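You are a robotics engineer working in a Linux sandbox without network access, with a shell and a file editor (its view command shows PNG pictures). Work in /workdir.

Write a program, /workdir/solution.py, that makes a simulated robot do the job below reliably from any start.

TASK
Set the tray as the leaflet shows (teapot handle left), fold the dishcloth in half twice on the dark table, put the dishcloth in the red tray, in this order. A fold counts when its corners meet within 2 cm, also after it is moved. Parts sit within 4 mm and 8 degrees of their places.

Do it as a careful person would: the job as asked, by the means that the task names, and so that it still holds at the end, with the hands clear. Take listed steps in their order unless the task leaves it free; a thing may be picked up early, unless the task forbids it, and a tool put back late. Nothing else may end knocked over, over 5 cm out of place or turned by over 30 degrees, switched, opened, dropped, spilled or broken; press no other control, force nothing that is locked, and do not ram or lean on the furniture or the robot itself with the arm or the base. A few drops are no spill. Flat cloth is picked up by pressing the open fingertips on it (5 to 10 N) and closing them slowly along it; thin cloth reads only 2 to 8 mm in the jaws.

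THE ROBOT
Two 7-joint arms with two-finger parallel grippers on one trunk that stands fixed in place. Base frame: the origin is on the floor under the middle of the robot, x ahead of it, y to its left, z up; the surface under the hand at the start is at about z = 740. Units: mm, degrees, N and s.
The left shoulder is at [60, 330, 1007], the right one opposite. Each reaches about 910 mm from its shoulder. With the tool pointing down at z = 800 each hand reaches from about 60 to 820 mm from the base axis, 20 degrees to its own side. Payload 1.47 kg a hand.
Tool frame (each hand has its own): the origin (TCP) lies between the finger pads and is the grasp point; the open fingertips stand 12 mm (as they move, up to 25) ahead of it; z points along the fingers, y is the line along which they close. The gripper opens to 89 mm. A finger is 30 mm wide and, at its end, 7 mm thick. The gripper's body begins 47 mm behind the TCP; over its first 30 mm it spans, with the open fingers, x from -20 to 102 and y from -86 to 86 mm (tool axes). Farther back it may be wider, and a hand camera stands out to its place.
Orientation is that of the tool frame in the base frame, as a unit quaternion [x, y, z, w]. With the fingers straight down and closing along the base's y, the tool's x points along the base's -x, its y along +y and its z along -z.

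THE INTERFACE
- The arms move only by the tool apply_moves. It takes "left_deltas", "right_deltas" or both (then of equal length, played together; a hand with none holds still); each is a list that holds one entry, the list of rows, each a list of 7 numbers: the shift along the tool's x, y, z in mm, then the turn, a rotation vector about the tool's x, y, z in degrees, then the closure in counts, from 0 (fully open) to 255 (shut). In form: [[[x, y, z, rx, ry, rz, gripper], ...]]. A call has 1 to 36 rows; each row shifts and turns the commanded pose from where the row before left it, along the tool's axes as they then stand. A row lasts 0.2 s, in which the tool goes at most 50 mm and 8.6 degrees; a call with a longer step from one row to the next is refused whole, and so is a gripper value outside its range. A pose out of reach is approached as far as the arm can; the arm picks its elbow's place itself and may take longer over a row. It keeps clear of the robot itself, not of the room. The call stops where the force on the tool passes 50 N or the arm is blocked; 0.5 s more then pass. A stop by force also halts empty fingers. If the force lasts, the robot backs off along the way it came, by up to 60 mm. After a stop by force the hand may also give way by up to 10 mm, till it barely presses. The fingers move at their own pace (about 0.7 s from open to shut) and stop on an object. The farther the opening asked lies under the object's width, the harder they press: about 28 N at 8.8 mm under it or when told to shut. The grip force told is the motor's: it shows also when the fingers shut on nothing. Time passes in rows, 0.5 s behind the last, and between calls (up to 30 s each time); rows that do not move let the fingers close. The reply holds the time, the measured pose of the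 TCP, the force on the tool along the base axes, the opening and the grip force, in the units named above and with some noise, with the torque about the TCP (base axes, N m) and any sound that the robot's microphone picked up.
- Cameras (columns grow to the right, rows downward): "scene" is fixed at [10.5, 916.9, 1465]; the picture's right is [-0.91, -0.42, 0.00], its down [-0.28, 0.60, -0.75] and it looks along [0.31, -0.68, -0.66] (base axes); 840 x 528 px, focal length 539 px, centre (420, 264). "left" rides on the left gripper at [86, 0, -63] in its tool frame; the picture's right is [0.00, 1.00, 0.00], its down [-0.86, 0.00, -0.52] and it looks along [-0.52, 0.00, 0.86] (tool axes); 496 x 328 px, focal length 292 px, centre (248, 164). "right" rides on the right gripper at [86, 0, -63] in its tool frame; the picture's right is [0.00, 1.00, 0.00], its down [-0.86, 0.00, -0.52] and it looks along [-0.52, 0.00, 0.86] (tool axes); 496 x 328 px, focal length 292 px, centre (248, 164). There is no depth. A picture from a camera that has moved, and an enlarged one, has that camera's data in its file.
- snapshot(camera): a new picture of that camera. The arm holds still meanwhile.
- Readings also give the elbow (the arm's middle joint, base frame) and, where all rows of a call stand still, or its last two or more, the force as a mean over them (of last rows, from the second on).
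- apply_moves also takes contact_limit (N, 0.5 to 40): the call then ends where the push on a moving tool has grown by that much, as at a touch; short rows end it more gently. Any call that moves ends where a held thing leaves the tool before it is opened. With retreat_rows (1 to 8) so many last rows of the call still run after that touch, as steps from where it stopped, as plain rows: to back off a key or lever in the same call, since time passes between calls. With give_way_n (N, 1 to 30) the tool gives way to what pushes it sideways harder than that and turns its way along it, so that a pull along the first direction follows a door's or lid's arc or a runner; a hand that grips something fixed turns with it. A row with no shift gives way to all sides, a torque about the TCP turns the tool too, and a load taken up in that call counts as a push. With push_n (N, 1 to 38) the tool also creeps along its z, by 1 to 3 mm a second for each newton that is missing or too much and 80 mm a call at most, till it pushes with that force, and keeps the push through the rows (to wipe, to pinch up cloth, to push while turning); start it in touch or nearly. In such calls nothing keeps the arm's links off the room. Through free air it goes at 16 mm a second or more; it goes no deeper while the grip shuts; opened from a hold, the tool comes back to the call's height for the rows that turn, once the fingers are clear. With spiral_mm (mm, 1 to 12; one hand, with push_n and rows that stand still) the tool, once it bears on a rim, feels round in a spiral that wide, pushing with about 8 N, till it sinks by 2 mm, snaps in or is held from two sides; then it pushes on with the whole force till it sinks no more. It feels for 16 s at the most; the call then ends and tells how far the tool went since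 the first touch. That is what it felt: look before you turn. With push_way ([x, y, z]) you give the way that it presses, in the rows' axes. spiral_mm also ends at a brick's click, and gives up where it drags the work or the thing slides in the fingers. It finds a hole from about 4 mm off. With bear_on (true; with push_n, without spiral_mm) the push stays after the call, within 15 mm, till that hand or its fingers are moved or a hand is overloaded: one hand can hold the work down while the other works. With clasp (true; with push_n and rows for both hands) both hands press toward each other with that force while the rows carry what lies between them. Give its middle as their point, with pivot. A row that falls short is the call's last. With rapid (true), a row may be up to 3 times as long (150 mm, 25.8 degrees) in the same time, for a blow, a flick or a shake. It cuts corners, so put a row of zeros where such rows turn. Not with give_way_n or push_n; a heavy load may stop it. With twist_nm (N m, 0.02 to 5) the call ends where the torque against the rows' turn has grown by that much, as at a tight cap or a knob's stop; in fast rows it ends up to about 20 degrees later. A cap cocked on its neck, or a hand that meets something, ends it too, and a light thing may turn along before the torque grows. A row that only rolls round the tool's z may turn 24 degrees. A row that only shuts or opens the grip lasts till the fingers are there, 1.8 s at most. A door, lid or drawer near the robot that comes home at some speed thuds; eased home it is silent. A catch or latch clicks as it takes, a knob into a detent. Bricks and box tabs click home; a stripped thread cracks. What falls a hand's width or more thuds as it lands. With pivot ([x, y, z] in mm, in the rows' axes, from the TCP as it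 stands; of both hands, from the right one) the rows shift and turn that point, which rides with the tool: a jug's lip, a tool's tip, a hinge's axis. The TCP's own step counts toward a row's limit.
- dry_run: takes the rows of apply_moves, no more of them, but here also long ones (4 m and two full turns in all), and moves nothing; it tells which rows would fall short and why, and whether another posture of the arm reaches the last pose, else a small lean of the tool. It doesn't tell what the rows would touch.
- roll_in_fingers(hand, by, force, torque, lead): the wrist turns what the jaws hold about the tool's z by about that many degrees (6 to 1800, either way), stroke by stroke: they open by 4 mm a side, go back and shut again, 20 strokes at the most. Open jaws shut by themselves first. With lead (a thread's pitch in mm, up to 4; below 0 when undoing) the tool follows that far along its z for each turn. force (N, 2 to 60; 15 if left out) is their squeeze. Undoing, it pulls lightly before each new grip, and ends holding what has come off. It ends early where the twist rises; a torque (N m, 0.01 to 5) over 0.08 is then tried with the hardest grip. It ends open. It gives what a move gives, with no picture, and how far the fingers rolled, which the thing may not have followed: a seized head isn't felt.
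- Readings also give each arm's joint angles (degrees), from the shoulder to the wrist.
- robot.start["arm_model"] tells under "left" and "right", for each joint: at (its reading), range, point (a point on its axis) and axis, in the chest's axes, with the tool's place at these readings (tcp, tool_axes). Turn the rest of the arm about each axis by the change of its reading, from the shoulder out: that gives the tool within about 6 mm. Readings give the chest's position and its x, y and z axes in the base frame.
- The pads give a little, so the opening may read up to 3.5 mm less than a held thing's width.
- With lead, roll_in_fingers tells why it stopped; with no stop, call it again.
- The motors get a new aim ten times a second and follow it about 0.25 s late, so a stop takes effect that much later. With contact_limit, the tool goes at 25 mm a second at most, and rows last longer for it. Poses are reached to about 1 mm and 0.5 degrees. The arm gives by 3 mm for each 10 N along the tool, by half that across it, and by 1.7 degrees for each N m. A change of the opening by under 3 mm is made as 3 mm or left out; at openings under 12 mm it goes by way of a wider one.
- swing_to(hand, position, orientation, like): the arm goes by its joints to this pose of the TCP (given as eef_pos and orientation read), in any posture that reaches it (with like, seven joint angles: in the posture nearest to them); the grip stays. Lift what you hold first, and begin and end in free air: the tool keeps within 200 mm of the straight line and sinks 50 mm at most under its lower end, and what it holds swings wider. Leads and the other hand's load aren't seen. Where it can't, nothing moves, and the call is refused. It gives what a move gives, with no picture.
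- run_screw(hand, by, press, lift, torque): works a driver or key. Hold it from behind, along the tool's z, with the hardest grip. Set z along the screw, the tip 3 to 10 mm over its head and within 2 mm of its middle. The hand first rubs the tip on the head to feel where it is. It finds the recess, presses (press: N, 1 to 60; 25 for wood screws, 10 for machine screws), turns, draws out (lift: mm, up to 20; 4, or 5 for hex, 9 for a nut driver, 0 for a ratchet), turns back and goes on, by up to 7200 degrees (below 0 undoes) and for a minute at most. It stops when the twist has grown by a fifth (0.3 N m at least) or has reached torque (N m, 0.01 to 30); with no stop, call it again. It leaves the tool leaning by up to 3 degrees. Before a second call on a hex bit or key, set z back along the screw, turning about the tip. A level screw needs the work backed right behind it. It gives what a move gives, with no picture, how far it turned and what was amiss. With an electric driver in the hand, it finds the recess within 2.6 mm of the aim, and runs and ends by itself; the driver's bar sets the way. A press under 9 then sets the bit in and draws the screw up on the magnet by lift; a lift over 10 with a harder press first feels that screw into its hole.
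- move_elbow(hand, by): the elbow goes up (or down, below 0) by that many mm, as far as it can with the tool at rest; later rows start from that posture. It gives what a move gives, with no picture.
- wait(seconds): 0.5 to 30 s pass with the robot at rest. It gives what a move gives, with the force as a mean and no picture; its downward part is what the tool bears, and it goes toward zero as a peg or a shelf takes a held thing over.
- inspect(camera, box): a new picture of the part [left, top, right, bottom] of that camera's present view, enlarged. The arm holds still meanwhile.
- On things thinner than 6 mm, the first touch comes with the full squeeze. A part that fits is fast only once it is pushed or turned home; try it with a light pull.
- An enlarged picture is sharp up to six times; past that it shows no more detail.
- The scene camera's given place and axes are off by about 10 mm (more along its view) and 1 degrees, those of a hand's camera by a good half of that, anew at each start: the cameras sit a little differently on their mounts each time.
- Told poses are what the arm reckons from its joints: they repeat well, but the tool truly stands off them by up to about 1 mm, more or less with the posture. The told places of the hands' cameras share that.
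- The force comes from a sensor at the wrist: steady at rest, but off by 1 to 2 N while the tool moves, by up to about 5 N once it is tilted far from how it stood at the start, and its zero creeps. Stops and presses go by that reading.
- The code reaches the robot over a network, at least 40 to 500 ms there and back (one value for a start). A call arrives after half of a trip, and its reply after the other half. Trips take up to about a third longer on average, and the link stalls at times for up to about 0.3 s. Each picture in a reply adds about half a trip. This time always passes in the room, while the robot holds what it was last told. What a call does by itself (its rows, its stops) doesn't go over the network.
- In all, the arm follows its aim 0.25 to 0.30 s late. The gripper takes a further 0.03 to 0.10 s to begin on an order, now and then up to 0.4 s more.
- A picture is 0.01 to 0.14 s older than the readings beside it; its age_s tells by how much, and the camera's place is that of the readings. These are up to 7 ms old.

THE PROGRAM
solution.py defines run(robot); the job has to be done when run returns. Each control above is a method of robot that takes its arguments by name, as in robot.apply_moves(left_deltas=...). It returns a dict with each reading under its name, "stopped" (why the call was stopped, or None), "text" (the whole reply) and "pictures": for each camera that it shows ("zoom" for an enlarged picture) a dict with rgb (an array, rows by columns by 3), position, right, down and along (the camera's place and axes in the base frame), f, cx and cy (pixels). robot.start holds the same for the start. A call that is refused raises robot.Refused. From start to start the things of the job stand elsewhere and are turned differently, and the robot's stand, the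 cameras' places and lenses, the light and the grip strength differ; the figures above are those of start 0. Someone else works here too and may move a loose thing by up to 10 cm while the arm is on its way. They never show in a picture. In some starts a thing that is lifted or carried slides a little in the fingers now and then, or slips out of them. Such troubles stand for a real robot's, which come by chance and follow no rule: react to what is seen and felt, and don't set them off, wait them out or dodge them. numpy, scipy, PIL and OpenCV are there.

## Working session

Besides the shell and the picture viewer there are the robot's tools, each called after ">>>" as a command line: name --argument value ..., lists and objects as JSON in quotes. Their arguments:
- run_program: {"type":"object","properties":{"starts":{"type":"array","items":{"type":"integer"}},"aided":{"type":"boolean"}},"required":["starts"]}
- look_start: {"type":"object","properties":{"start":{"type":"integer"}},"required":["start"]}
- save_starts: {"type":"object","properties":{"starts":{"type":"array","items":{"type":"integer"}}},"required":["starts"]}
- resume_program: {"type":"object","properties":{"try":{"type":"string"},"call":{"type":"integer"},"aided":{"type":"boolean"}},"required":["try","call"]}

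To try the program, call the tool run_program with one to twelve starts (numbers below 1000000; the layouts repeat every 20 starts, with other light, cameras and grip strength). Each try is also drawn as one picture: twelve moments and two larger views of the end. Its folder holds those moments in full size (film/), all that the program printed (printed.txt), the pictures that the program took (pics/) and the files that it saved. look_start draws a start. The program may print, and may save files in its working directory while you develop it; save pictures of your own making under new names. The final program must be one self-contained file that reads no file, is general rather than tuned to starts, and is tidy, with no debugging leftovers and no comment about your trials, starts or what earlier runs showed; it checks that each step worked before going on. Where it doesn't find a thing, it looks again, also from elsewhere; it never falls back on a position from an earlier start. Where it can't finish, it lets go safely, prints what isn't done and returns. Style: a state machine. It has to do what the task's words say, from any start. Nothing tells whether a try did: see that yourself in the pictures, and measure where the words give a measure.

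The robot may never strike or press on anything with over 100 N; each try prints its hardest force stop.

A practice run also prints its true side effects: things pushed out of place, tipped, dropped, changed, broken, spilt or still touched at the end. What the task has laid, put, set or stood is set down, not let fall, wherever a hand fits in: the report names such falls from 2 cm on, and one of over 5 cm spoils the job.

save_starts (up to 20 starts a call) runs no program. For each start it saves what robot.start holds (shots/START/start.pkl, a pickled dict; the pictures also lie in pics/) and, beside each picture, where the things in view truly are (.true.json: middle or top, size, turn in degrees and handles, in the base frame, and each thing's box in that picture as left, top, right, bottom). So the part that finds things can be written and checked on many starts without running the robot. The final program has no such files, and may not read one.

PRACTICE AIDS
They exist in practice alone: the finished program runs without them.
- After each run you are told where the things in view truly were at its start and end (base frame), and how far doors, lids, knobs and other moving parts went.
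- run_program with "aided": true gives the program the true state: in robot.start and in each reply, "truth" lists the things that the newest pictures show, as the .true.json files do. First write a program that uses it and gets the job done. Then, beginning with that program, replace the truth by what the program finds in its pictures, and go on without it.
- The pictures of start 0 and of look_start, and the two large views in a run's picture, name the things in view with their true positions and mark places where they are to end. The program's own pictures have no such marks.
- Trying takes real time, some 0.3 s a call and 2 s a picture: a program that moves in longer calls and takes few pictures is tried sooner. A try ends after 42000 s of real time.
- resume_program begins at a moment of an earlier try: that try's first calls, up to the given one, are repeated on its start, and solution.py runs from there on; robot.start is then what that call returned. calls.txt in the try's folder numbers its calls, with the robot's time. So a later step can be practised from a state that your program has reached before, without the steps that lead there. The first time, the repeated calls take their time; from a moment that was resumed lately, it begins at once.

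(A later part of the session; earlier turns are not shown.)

```bash
cd /workdir; ls; wc -l src/*; cat dev/mk.sh dev/rel.sh; cat src/f_fold.py
```

```text
dev
pics
runs
shots
solution.py
src
src_v101
src_v132
src_v92
start0
  358 src/a_core.py
  195 src/b_things.py
  218 src/c_sight.py
  312 src/d_cloth.py
  372 src/e_tea.py
  325 src/f_fold.py
   30 src/g_run.py
 1810 total
cd /workdir; cat src/[a-g]_*.py dev/devtools.py dev/pars.py dev/hook.py > solution.py; python3 -c "import solution"
cd /workdir; cat src/[a-g]_*.py > solution.py; python3 -c "import solution"


# ---------------------------------------------------------------- folding the cloth

class ClothFolding:
    """The states in which both hands fold the dishcloth and lay it in the red tray. Each returns the next.

    The first fold hangs the cloth from its middle line and draws it out double, its open edge toward the robot.
    The second turns the right half over the left, so that all four corners lie at the near left.
    """

    HEM = 46.5              # how much of the edge is gathered for the second fold
    LANDING = 56.0          # how far beyond the fingers that edge comes to lie
    LEFT_REACH = (335, -312)    # the farthest spot at which the left hand can take an edge

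    def __init__(self, rig, table, then):
        self.rig, self.left, self.right, self.table, self.then = rig, rig.left, rig.right, table, then
        self.sheet = self.flat = self.hands = None
        self.folds, self.pulls, self.in_tray = 0, 0, False
        self.off_middle = 0.0   # how far toward its tight end the second crease is taken

    def look_at(self, target, distance, yaw):
        return look_at(self.right, at(target, TABLE), distance, yaw, self.table.hulls())

    def measure(self, near, distance, height, yaws=(180, 120, 240)):
        """Looks at the cloth, from elsewhere if need be, till a view shows all of it."""
        for farther, yaw in enumerate(yaws):
            view = self.look_at(near, distance + 50 * farther, yaw)
            sheet = view and find_sheet(view, near, TABLE + height)
            if sheet and sheet.whole:
                self.sheet = sheet
                return sheet
            near = sheet.centre if sheet else near
        raise Trouble('the dishcloth was not seen whole')

    def travel(self, arm, goal, width):
        travel(arm, goal, self.table.hulls(), width=width)

    def withdraw_left(self):
        pose = self.left.pose
        self.left.move(pose.raised_to(max(pose.p[2], TABLE + 120)).shifted([-15, 50, 0]),
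                       Pose(np.array([max(pose.p[0], 360), max(pose.p[1] + 200, 180), TABLE + 220]), pose.yaw))

    def check_leaflet(self):
        """Sees where the leaflet stands by now, since both hands are to work beside it."""
        with suppress(Trouble):
            self.table.locate_leaflet(self.left)
        self.left.go_to_rest()
        return self.find_cloth

    def find_cloth(self):
        tray = self.table.tray.centre
        for spot in ((450, tray[1] - 350), (450, tray[1] - 550), (620, tray[1] - 350), (400, tray[1] - 200)):
            view = self.look_at(spot, 500, 120)
            self.sheet = view and find_sheet(view, spot)
            if self.sheet:
                return self.find_red_tray if self.right.calibrated else self.fit_camera
        raise Trouble('the dishcloth was not found')

    def fit_camera(self):
        """Looks at the pattern from three sides and from afar, which shows how the camera sits on the hand."""
        near = self.sheet.centre
        views = [self.look_at(near + X * ahead, distance, yaw)
                 for ahead, distance, yaw in ((0, 440, 270), (20, 480, 180), (60, 440, 90))]
        calibrate_on_cloth(self.right, views, near)
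        if not self.right.calibrated:
            raise Trouble("the dishcloth's pattern was not seen well")
        calibrate_on_cloth(self.right, views + [self.look_at(near + [20, -200, 0], 500, 180)], near)
        return self.find_red_tray

    def locate_red_tray(self):
        known, cloth = self.table.red_tray, self.sheet.centre
        for spot in (known.centre if known else cloth - Y * 270, cloth - Y * 330, cloth + [150, -270, 0]):
            view = self.look_at(spot, 430, 180)
            red = view and find_red_tray(view, spot)
            if red:
                self.table.red_tray = red
                return red
        raise Trouble('the red tray was not found')

    def find_red_tray(self):
        self.locate_red_tray()
        return self.assess

    def assess(self):
        """Tells from the cloth's size how far the folding has got."""
        sheet = self.measure(self.sheet.centre + X * 60, 440, 1.5, (90, 180, 270))
        if sheet.size.min() > 230 and (not self.flat or sheet.measures(self.flat.size, 35, 15)):
            if clearance(sheet.edge, self.table.leaflet.hull()) < 0 and self.pulls < 3:
                return self.free_cloth
            self.flat, self.folds = self.flat or sheet, 0
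            return self.take_middle
        if not self.flat:
            raise Trouble('the dishcloth does not lie open')
        if self.table.red_tray.holds(sheet.centre[None]):
            return self.check_in_tray
        return self.check_double if sheet.size[1] > 0.75 * self.flat.size[1] else self.check_stack

    def free_cloth(self):
        """Slides the cloth out from under the leaflet's foot, which the right hand keeps from coming along.

        The left hand pulls evenly with a finger on either side of the caught threads, lest the weave be skewed.
        """
        sheet, leaflet, away = self.sheet, self.table.leaflet, -self.sheet.x
        stop = Hold(leaflet.foot_near(sheet.centre) + away * 10, leaflet.turn + 180, 22)
        hold = Hold(sheet.ends(stop.p, away)[1] - away * 30 + sheet.y * 4, sheet.turn)
        drag = EdgeGrip(self.rig, {self.left: hold}, -sheet.y, 36, 0)
        self.pulls += 1
        self.travel(self.right, stop.pose(70, 0, away * 20), 0)
        self.right.must(stop.pose(4, 0, away * 20), stop.pose(4), pace=5, contact_limit=6)
        self.travel(self.left, drag.over(self.left, 60), drag.opening)
        drag.bear_down(outer_share=0.5)
        drag.move(lambda arm, hold: [arm.pose.shifted(away * 30)], pace=4, hold=1, push_n=drag.FORCE, bear_on=True)
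        drag.rise(60)
        self.withdraw_left()
        self.right.move(stop.pose(70, 0, away * 30), pace=15)
        return self.assess

    def take_middle(self):
        """Pinches both ends of the middle line."""
        sheet = self.sheet
        right, left = sheet.ends(sheet.centre, sheet.y)
        right = sheet.middle(right + sheet.y * 22, sheet.x) - sheet.x
        left = sheet.middle(left - sheet.y * 22, sheet.x) + sheet.x * 2
        yaw = heading(left - right)
        self.hands = Hands(self.rig, {self.right: Hold(right, yaw), self.left: Hold(left, yaw)})
        for arm, hold in self.hands.holds.items():
            self.travel(arm, hold.pose(100, 46), 46)
        self.confirm_unmoved()
        self.hands.pinch(46)
        if not self.hands.have_cloth():
            raise Trouble('the fingers did not get hold of the dishcloth')
        return self.lay_double

    def confirm_unmoved(self):
        """Sees, from over the cloth, that its squares still are where they were measured."""
        squares = blue_squares(Plan(self.right.look(), self.sheet.centre, 220))
        gaps = np.linalg.norm(squares[:, None] - self.sheet.squares, axis=2)
        if not len(squares) or np.percentile(gaps.min(1), 70) > 8:
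            raise Trouble('the dishcloth is not where it was')

    def lay_double(self):
        """Lifts the cloth till both halves hang, and draws them out on the table beside the red tray."""
        hands, red, length = self.hands, self.table.red_tray, self.sheet.size[0] / 2 - 27
        half = apart(*(hold.p for hold in hands.holds.values())) / 2
        x = min(red.centre[0] - 85, self.LEFT_REACH[0]) + 140
        y = max(red.hull()[:, 1].max() + 44, self.LEFT_REACH[1]) + self.sheet.size[1] / 2
        hands.holds = {self.right: Hold(at((x, y - half), TABLE), 90), self.left: Hold(at((x, y + half), TABLE), 90)}
        run = X * (1.15 * length + 25)
        hands.must(lambda arm, hold: [arm.pose.raised_to(hold.pose(length + 15).p[2]), hold.pose(length + 15, 0, -run)],
                   pace=25, hold=4)
        hands.must(lambda arm, hold: [hold.pose(length - 15, 0, X * 40 - run), hold.pose(10)], pace=18, hold=1)
        hands.move(lambda arm, hold: [Step(width=25), Step(rows=2), arm.pose.shifted([25, 0, 12]),
                                      arm.pose.shifted([30, 0, 80])], pace=15)
        self.withdraw_left()
        self.sheet.centre = at((x - 70, y), TABLE)
        return self.check_double

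    def check_double(self):
        """Halves that are out of line make the outline longer or wider than half the cloth."""
        sheet = self.measure(self.sheet.centre, 340, 3)
        self.folds = int(sheet.measures(self.flat.size / [2, 1], (8, 30), (15, 22)))
        if not self.folds:
            raise Trouble("the first fold's corners do not meet")
        return self.take_edge

    def take_edge(self):
        """Grips the right edge, the right hand by the crease and the left by the loose corners."""
        sheet, hem = self.sheet, self.HEM
        near, far = sheet.ends(sheet.centre - sheet.y * 105, sheet.x)
        holds = {self.right: Hold(sheet.ends(far - sheet.x * 25, sheet.y)[0] + sheet.y * hem, sheet.turn + 180, -14),
                 self.left: Hold(sheet.ends(near + sheet.x * 28, sheet.y)[0] + sheet.y * hem, sheet.turn)}
        self.hands = grip = EdgeGrip(self.rig, holds, -sheet.y, hem + 7, 2)
        self.travel(self.right, grip.over(self.right, 100), grip.opening)
        self.travel(self.left, grip.over(self.left, 110).shifted(Y * 150), grip.opening)
        self.left.move(grip.over(self.left, 100))
        self.confirm_unmoved()
        grip.take()
        if grip.have_cloth() and self.left.width > 3.3:
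            grip.must(lambda arm, hold: [hold.pose(25, 0, sheet.y * 15), hold.pose(48, 0, sheet.y * 45)], pace=12, hold=2)
            if cloth_share(self.left.look(), holds[self.left].p - sheet.y * 12, holds[self.left].p + sheet.y * 85) < 0.1:
                return self.turn_over
            grip.move(lambda arm, hold: [hold.pose(25, 0, sheet.y * 15)], pace=12)
        grip.give_back()
        raise Trouble('the fingers did not get both plies of the dishcloth')

    def turn_over(self):
        """Carries the edge over the left half, which slides a little meanwhile.

        The hands then creep on till they see that both ends of the crease have rolled to the middle of the cloth.
        A thicker grip goes with a rounder crease, which shows farther in.
        """
        sheet, hands, x, y = self.sheet, self.hands, self.sheet.x, self.sheet.y
        half = apart(*sheet.ends(sheet.centre, y)) / 2
        hands.holds = {arm: hold._replace(p=sheet.ends(hold.p, y)[1] - y * (self.LANDING + 24) - x * 5)
                       for arm, hold in hands.holds.items()}
        corners = {self.left: sheet.corner(-1, 1), self.right: sheet.corner(1, 1)}
        hands.must(lambda arm, hold: [hold.pose(48)], pace=12, hold=2)
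        for _ in range(10):
            shorts, lacks = [], []
            for arm, outward, aim in ((self.left, -x, self.right.width / 5 - 3.5), (self.right, x, 7)):
                view = arm.look()
                slide = corner_slide(view, corners[arm], outward, y)
                if slide is not None:
                    corners[arm] = corners[arm] + slide
                    hands.shift(x * (slide @ x) * (arm is self.left))
                past = corner_slide(view, at(corners[arm] - y * half, TABLE + 8), outward, -y)
                shorts.append((corners[arm] - hands.holds[arm].p) @ y - self.LANDING)
                lacks.append(shorts[-1] - 5 if past is None else aim - past @ y)
            wanted = np.minimum(np.multiply(lacks, 1.4), lacks[0] + 0.3 * lacks[1])
            steps = np.clip(wanted, np.subtract(shorts, 28), np.add(shorts, 8)).clip(0, 9)
            for arm, step in zip(corners, steps):
                hands.holds[arm] = hands.holds[arm].moved(y * step)
            hands.must(lambda arm, hold: [hold.pose(48)], pace=8, hold=2)
            if max(steps) < 1.5:
                break
        hands.shift(y * 10)
        hands.must(lambda arm, hold: [hold.pose(15)], pace=8, hold=1)
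        return self.smooth

    def smooth(self):
        """Opens the jaws forward, brushes the gathered edge over with the trailing fingers and strokes it flat."""
        hands, x, y = self.hands, self.sheet.x, self.sheet.y
        corner = Hold(hands.holds[self.left].p + y * 20 + x * 10, self.sheet.turn + 90)
        hands.move(lambda arm, hold: [Step(hold.pose(15, w, y * (w - 4) / 2), w) for w in (14, 24, 35, 46)],
                   pace=12, hold=2)
        hands.move(lambda arm, hold: [hold.pose(11, 46, y * 21), hold.pose(11, 46, y * 36),
                                      Step(hold.pose(13, 24, y * 50), 24, 5)], pace=6, hold=1)
        hands.shift(-y * 30)
        hands.stroke_flat(y)
        self.right.move(self.right.pose.shifted([40, -220, 120]))
        self.left.move(Step(corner.pose(50, 44), 44))
        Hands(self.rig, {self.left: corner}).knead()
        self.withdraw_left()
        self.sheet.centre = self.sheet.centre + y * self.sheet.size[1] / 4
        return self.check_stack

    def top_corner(self):
        """The corner of the stack's top ply, known by its pattern."""
        flat, sheet = self.flat, self.sheet
        margin = flat.corner(1, -1) - flat.last_square(1, -1)
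        return sheet.last_square(-1, 1) - turned(margin, sheet.turn - flat.turn)

    def stagger(self):
        """The way from the top ply's corner to that of the whole stack."""
        return self.sheet.corner(-1, 1) - self.top_corner()

    def is_neat(self):
        return self.sheet.measures(self.flat.size / 2, 25, 26) and np.linalg.norm(self.stagger()) < 20

    def check_stack(self):
        self.measure(self.sheet.centre, 330, 9)
        self.folds = 1 + self.is_neat()
        return self.take_stack

    def take_stack(self):
        """Takes the second crease by its faces. The jaws shut evenly on its loop, so that no ply is dragged."""
        sheet, arm = self.sheet, self.right
        self.locate_red_tray()
        crease = sheet.ends(sheet.centre + sheet.x * self.off_middle, sheet.y)[0]

        def step(depth, width, height):
            return Step(leaning(at(crease + sheet.y * depth, TABLE + height), width, sheet.turn + 180, 42), width)

        self.travel(arm, step(-14, 34, 80).pose, 34)
        self.confirm_unmoved()
        arm.must(step(-14, 34, 6), pace=15, hold=2)
        arm.move(step(-14, 34, -6), pace=1, contact_limit=3)
        level = arm.pose.p[2] - step(-14, 34, 0).pose.p[2] + 0.8
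        arm.move(step(-14, 34, level), step(5, 15, level), step(20, 0, level), pace=3, hold=3)
        if arm.width < 2:
            self.off_middle = min(self.off_middle + 15, 45)
            raise Trouble('the fingers did not get hold of the folded dishcloth')
        return self.lay_in_tray

    def lay_in_tray(self):
        """Draws the stack over the tray's rim and sets its crease down by the far side."""
        red, arm = self.table.red_tray, self.right

        def pose(behind, height, lean, width=0):
            point = red.centre + turned([self.off_middle, behind, height], red.turn)
            return leaning(point, width, red.turn + 180 + self.off_middle / 6, lean)

        arm.must(pose(190, 58, 42), pose(95, 62, 42), pose(20, 56, 42), pose(-45, 42, 30), pace=12, hold=1)
        arm.move(pose(-60, 22, 15), pose(-60, 12, 15), pace=5, contact_limit=8)
        arm.move(Step(arm.pose.shifted(pose(0, 0, 15, 25).p - pose(0, 0, 15).p), 25, 3),
                 pose(-73, 40, 15, 25), pose(-80, 80, 10, 25), pace=6, hold=1)
        self.sheet.centre = red.centre
        return self.knead

    def knead(self):
        """Ruffles the corners across the bend that the grip has left in them, which lays them flat."""
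        sheet, red, arm = self.measure(self.sheet.centre, 330, 14), self.locate_red_tray(), self.right
        spot = turned(sheet.corner(-1, 1) + sheet.x * 38 - sheet.y * 28 - red.centre, -red.turn)
        hold = Hold(red.centre + turned(np.clip(spot, -64, 64), red.turn), sheet.turn + 90)
        self.travel(arm, hold.pose(50, 44), 44)
        Hands(self.rig, {arm: hold}).knead()
        return self.check_in_tray

    def check_in_tray(self):
        sheet = self.measure(self.sheet.centre, 330, 14)
        self.in_tray = self.locate_red_tray().holds(sheet.edge)
        self.folds = min(self.folds, 1 + self.is_neat())
        return self.then

    def left_undone(self):
        steps = (("the first fold's corners do not meet", self.folds > 0),
                 ("the second fold's corners do not meet", self.folds > 1),
                 ('the dishcloth is not in the red tray', self.in_tray))
        return [lack for lack, done in steps if not done]

    def let_go(self):
        """Lowers cloth that is still held, opens the fingers and lifts both hands clear."""
        holding = [arm for arm in (self.left, self.right) if arm.asked < 1 < arm.width]
        if holding:
            self.rig.move({arm: [arm.pose.raised_to(TABLE + 40)] for arm in holding}, pace=5, contact_limit=8)
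            self.rig.move({arm: [Step(width=40)] for arm in holding}, hold=3)
        self.rig.move({arm: [arm.pose.raised_to(max(arm.pose.p[2], TABLE + 140))] for arm in (self.left, self.right)}, pace=20)
        if self.left.pose.p[1] < 170:
            self.withdraw_left()

    def recover(self):
        self.let_go()
        self.right.go_to_rest()
        return self.check_leaflet
```

```bash
cd /workdir; cat src/a_core.py src/g_run.py
```

```text
"""Sets the tea tray, folds the dishcloth twice and lays it in the red tray.

Lengths are in mm and angles in degrees, in the robot's base frame.
"""
from collections import Counter
from contextlib import suppress
from dataclasses import dataclass, replace
from typing import NamedTuple

import cv2
import numpy as np
from scipy.ndimage import gaussian_filter1d, maximum_filter1d
from scipy.optimize import least_squares
from scipy.sparse.csgraph import connected_components
from scipy.spatial.distance import cdist
from scipy.spatial.transform import Rotation

TABLE = 740.0
X, Y, Z = np.eye(3)


class Trouble(Exception):
    """A step did not go as it should. The remedy, if there is one at hand, is the state to go on with."""

    def __init__(self, what, remedy=None):
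        super().__init__(what)
        self.remedy = remedy


# ---------------------------------------------------------------- geometry

def way(angle):
    """The level unit vector at this angle from the base's x axis."""
    a = np.radians(angle)
    return np.stack([np.cos(a), np.sin(a), 0 * a], -1)


def heading(v):
    return float(np.degrees(np.arctan2(v[1], v[0])))


def wrap(angle):
    return (angle + 180) % 360 - 180


def at(p, z):
    return np.array([p[0], p[1], z], float)


def apart(p, q):
    """The level distance between two points."""
    return float(np.hypot(p[0] - q[0], p[1] - q[1]))


def turned(points, angle):
    return Rotation.from_euler('z', angle, degrees=True).apply(points)


@dataclass(frozen=True)
class Pose:
    """A pose of the tool. With all angles zero it points down, its camera toward the robot."""
    p: np.ndarray
    yaw: float
    pitch: float = 0.0
    roll: float = 0.0

    DOWN = np.diag([-1.0, 1.0, -1.0])

    @classmethod
    def read(cls, position, quaternion):
        turn = Rotation.from_matrix(Rotation.from_quat(quaternion).as_matrix() @ cls.DOWN)
        return cls(np.array(position, float), *turn.as_euler('ZYX', degrees=True))

    @property
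    def axes(self):
        return Rotation.from_euler('ZYX', [self.yaw, self.pitch, self.roll], degrees=True).as_matrix() @ self.DOWN

    def shifted(self, by):
        return replace(self, p=self.p + by)

    def raised_to(self, z):
        return replace(self, p=at(self.p, z))

    def rolled(self, by):
        return replace(self, roll=self.roll + by)

    def to_base(self, points):
        return np.asarray(points) @ self.axes.T + self.p


# ---------------------------------------------------------------- the hand

CAMERA_PLACE = np.array([86.0, 0.0, -63.0])
CAMERA_AIM = np.array([-0.385, 0.0, 0.923])     # toward the middle of what the fingers leave in sight
OPEN = 89.0


def fingertip(width):
    """How far the fingertips stand ahead of the TCP at this opening."""
    return float(np.interp(width, [0, 8, 19, 37, 54, 72, 89], [24.8, 25.5, 25.7, 24.8, 22.7, 18.7, 12.7]))


def tips_at(point, width, yaw, pitch=0.0, roll=0.0):
    """The pose that brings the middle of the fingertips to this point."""
    pose = Pose(np.asarray(point, float), yaw, pitch, roll)
    return pose.shifted(-pose.axes[:, 2] * fingertip(width))


def camera_at(target, distance, yaw, pitch, roll=0.0):
    """The pose from which the hand camera looks at the target."""
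    pose = Pose(np.asarray(target, float), yaw, pitch, roll)
    return pose.shifted(-pose.axes @ (CAMERA_PLACE + CAMERA_AIM * distance))


def finger_points(width):
    """Points on the outside of the finger on the tool's +y side."""
    return np.array([(x, width / 2 + y, fingertip(width) - back)
                     for back, thick in ((0, 8), (18, 17), (38, 30), (55, 40))
                     for x in (-15, 0, 15) for y in (0, thick)], float)


def hand_points(width):
    """Points on the outside of fingers, gripper body, camera and wrist, in the tool frame."""
    finger = finger_points(width)
    body = [(x, y, z) for z in (-47, -90) for x in np.linspace(-30, 102, 5) for y in np.linspace(-86, 86, 7)
            if abs(y) < 60 or x < 40]
    wrist = [65 * way(a) + z * Z for a in range(0, 360, 45) for z in (-130, -190, -250)]
    return np.vstack([finger, finger * [1, -1, 1], body, wrist])


class Step(NamedTuple):
    """One leg of a move: the pose and the opening to reach (None keeps them), in so many rows at least."""
    pose: Pose = None
    width: float = None
    rows: int = 1


class Arm:
    """One arm: its readings, its reach and the correction of its camera's mount."""

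    def __init__(self, rig, name, shoulder, rest, rest_joints):
        self.rig, self.name = rig, name
        self.shoulder, self.rest, self.rest_joints = np.array(shoulder, float), rest, rest_joints
        self.asked = OPEN
        self.mount, self.calibrated = np.zeros(6), False

    def reading(self, key):
        return self.rig.reply[f'{self.name}_{key}']

    @property
    def pose(self):
        return Pose.read(self.reading('eef_pos'), self.reading('orientation'))

    @property
    def width(self):
        return self.reading('gripper_width')

    def polar(self, pose):
        """Bearing and distance of the wrist from the shoulder, and the hand's turn against the bearing."""
        wrist = pose.p - 247 * pose.axes[:, 2] - self.shoulder
        return heading(wrist), float(np.hypot(*wrist[:2])), (pose.yaw - heading(wrist)) % 360

    def reaches(self, pose):
        _, radius, turn = self.polar(pose)
        rise = pose.p[2] - 247 * pose.axes[2, 2] - self.shoulder[2]
        return radius > 170 and 232 < np.hypot(radius, rise) < 685 and 30 <= turn <= 330

    def between(self, start, end, share):
        """The pose part way along a straight move; the wrist never turns through its stop."""
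        (a, _, turn_a), (b, _, turn_b) = self.polar(start), self.polar(end)
        return Pose(start.p + (end.p - start.p) * share, start.yaw + (b + turn_b - a - turn_a) * share,
                    start.pitch + (end.pitch - start.pitch) * share, start.roll + (end.roll - start.roll) * share)

    def route(self, start, end, legs=6):
        """Poses from start to end that keep the wrist away from the shoulder's axis."""
        poses = [self.between(start, end, k / legs) for k in range(1, legs)]
        least = min(245, self.polar(start)[1], self.polar(end)[1])
        return [q.shifted(way(self.polar(q)[0]) * max(0, least - self.polar(q)[1])) for q in poses] + [end]

    def move(self, *steps, **options):
        return self.rig.move({self: steps}, **options)

    def must(self, *steps, **options):
        self.rig.must({self: steps}, **options)

    def settle(self, pose):
        """Takes out what is left of the error at the end of a move."""
        for _ in range(2):
            if np.linalg.norm(self.pose.p - pose.p) > 0.5:
                self.move(pose, hold=1)

    def vantage(self, target, distance, yaw):
        """The pose in reach from which the camera looks most squarely down on the target."""
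        leans = sorted(((p, r) for p in range(-24, 25, 8) for r in range(-32, 33, 8)), key=lambda v: np.hypot(*v))
        for turn in (0, 30, -30, 60, -60):
            for pitch, roll in leans:
                pose = camera_at(target, distance, yaw + turn, 23 + pitch, roll)
                if self.reaches(pose):
                    return pose
        return None

    def go_to_rest(self):
        """Swings the empty hand, from free air, into the rest posture."""
        robot = self.rig.robot
        try:
            self.rig.reply = robot.swing_to(hand=self.name, position=self.rest.p.tolist(), like=self.rest_joints,
                                            orientation=Rotation.from_matrix(self.rest.axes).as_quat().tolist())
        except robot.Refused:
            self.move(*self.route(self.pose, self.rest))

    def look(self):
        reply = self.rig.robot.snapshot(camera=self.name)
        return View(reply['pictures'][self.name], self)


class Rig:
    """Both arms, and the moves that they make."""

    def __init__(self, robot):
        self.robot, self.reply = robot, robot.start
        self.left = Arm(self, 'left', (60, 330, 1007), Pose(np.array([420.0, 420, 1020]), 180),
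                        [-14, -21, 0, 129, 0, 72, -14])
        self.right = Arm(self, 'right', (60, -330, 1007), Pose(np.array([400.0, -520, 1020]), 150),
                         [-29, -17, 0, 126, 0, 71, 1])

    def rest(self):
        for arm in (self.right, self.left):
            arm.go_to_rest()

    def move(self, paths, pace=45.0, hold=0, **options):
        """Runs the arms' steps side by side, pace mm a row. Returns why the move stopped, if it did."""
        paths = {arm: [s if isinstance(s, Step) else Step(s) for s in steps] for arm, steps in paths.items()}
        poses = {arm: arm.pose for arm in paths}
        rows = {arm: [] for arm in paths}
        for steps in zip(*paths.values()):
            count = max(self._rows_needed(arm, poses[arm], step, pace) for arm, step in zip(paths, steps))
            for arm, step in zip(paths, steps):
                rows[arm] += self._rows(arm, poses[arm], step, count)
                poses[arm] = step.pose or poses[arm]
                arm.asked = arm.asked if step.width is None else step.width
        for arm in paths:
            rows[arm] += self._rows(arm, poses[arm], Step(), hold)
        for first in range(0, len(rows[arm]), 36):
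            self.reply = self.robot.apply_moves(
                **{f'{arm.name}_deltas': [rows[arm][first:first + 36]] for arm in paths}, **options)
            if self.reply['stopped']:
                return self.reply['stopped']
        if 'push_n' not in options and any(np.linalg.norm(arm.pose.p - poses[arm].p) > 12 for arm in paths):
            return 'the move fell short'
        return None

    def must(self, paths, **options):
        """A move that has to run to its end."""
        stop = self.move(paths, **options)
        if stop:
            raise Trouble(f'a move did not get through ({stop})')

    @staticmethod
    def _rows_needed(arm, start, step, pace):
        end = arm.between(start, step.pose or start, 1)
        turn = np.hypot(end.yaw - start.yaw, abs(end.pitch - start.pitch) + abs(end.roll - start.roll))
        return int(max(step.rows, np.ceil(np.linalg.norm(end.p - start.p) / pace), np.ceil(turn / 8)))

    @staticmethod
    def _rows(arm, start, step, count):
        rows, last = [], start
        for k in range(1, count + 1):
            pose = arm.between(start, step.pose or start, k / count)
            width = arm.asked if step.width is None else arm.asked + (step.width - arm.asked) * k / count
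            turn = Rotation.from_matrix(last.axes.T @ pose.axes).as_rotvec(degrees=True)
            closure = float(np.clip((OPEN - width) * 255 / OPEN, 0, 255))
            rows.append([*((pose.p - last.p) @ last.axes).tolist(), *turn.tolist(), closure])
            last = pose
        return rows


# ---------------------------------------------------------------- pictures

class View:
    """A picture of a hand camera, with the means to measure in it."""

    def __init__(self, picture, arm):
        self.arm, self.pose, self.width = arm, arm.pose, arm.width
        self.rgb = np.asarray(picture['rgb'], np.float32)
        self.told_place = np.array(picture['position'], float)
        self.told_axes = np.array([picture['right'], picture['down'], picture['along']], float)
        self.f, self.centre = picture['f'], np.array([picture['cx'] - 0.5, picture['cy'] - 0.5])
        self.clear = np.ones(self.rgb.shape[:2], np.uint8)
        for side in (1, -1):
            finger = self.project(self.pose.to_base(finger_points(self.width) * [1, side, 1]))
            cv2.fillConvexPoly(self.clear, cv2.convexHull(finger.astype(np.int32)), 0)
        self.clear = cv2.erode(self.clear, np.ones((9, 9), np.uint8))

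    def camera(self, mount=None):
        mount = self.arm.mount if mount is None else mount
        return (self.told_place + mount[:3] @ self.told_axes,
                Rotation.from_rotvec(mount[3:], degrees=True).as_matrix().T @ self.told_axes)

    def project(self, points):
        place, axes = self.camera()
        q = (np.asarray(points) - place) @ axes.T
        return q[..., :2] / np.maximum(q[..., 2:], 1) * self.f + self.centre

    def onto(self, pixels, z, mount=None):
        """Where the rays of these pixels meet the level z."""
        place, axes = self.camera(mount)
        rays = (np.asarray(pixels) - self.centre) / self.f @ axes[:2] + axes[2]
        return place + rays * ((z - place[2]) / rays[..., 2])[..., None]

    def colours(self, points):
        """The colours seen at a grid of points, and which of the points are in sight."""
        pixels = self.project(points).astype(np.float32)
        return (cv2.remap(self.rgb, pixels, None, cv2.INTER_LINEAR, borderMode=cv2.BORDER_REPLICATE),
                cv2.remap(self.clear, pixels, None, cv2.INTER_NEAREST) > 0)


class Plan:
    """A view redrawn from above, true to scale at the level of its centre. Rows run along x, columns along y."""

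    def __init__(self, view, centre, half, scale=1.0):
        self.origin, self.scale = np.asarray(centre, float) - [half, half, 0], scale
        count = int(2 * half / scale) + 1
        self.rgb, self.seen = view.colours(self.place(np.indices((count, count)).transpose(1, 2, 0)))

    def place(self, cells):
        return self.origin + np.asarray(cells) @ np.eye(2, 3) * self.scale

    def cell(self, points):
        return np.rint((np.asarray(points) - self.origin)[..., :2] / self.scale).astype(int)

    def blur(self, image, size):
        return cv2.GaussianBlur(np.asarray(image, np.float32), (0, 0), size / self.scale)

    def disc(self, radius):
        size = 2 * int(radius / self.scale) + 1
        return cv2.getStructuringElement(cv2.MORPH_ELLIPSE, (size, size))

    def peaks(self, image, least, spacing):
        """The cells where the image has a peak higher than least."""
        return np.argwhere((image >= cv2.dilate(image, self.disc(spacing))) & (image > least))


def calibrate(arm, sightings):
    """Fits the camera's mount so that all views agree.

    A sighting is a view with the ids, pixels and height of some marks.
    """
    ids = np.concatenate([s[1] for s in sightings])
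    count = np.maximum(np.bincount(ids), 1)

    def misfit(mount):
        spots = np.vstack([view.onto(pixels, z, mount) for view, _, pixels, z in sightings])
        return np.concatenate([spots[:, k] - (np.bincount(ids, spots[:, k]) / count)[ids] for k in (0, 1)]
                              + [mount[:3] * 0.03, mount[3:] * 0.35])

    fit = least_squares(misfit, arm.mount, loss='soft_l1', f_scale=0.4)
    if np.median(abs(fit.fun)) < 0.4 and abs(fit.x[:3]).max() < 40 and abs(fit.x[3:]).max() < 4:
        arm.mount, arm.calibrated = fit.x, True


# ---------------------------------------------------------------- the job

PATIENCE = 6    # how many troubles in a row are met before the job is given up


def run(robot):
    """Runs the states one after the other. After a trouble the hands let go, look again and go on from there."""
    rig, table = Rig(robot), Table()
    cloth = ClothFolding(rig, table, then=None)
    tea = TraySetting(rig, table, then=cloth.check_leaflet)
    state, troubles = tea.find_tray, Counter()
    rig.rest()
    while state:
        job = state.__self__
        try:
            state = state()
        except (Trouble, robot.Refused, ValueError, IndexError) as trouble:
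            print(f'{state.__name__}: {trouble}')
            stage = job, len(job.left_undone())
            troubles[stage] += 1
            if troubles[stage] > PATIENCE:
                with suppress(Trouble, robot.Refused):
                    job.let_go()
                break
            state = getattr(trouble, 'remedy', None) or job.recover
    rig.rest()
    undone = tea.left_undone() + cloth.left_undone()
    print('Not done: ' + '; '.join(undone) + '.' if undone else 'Done.')
```

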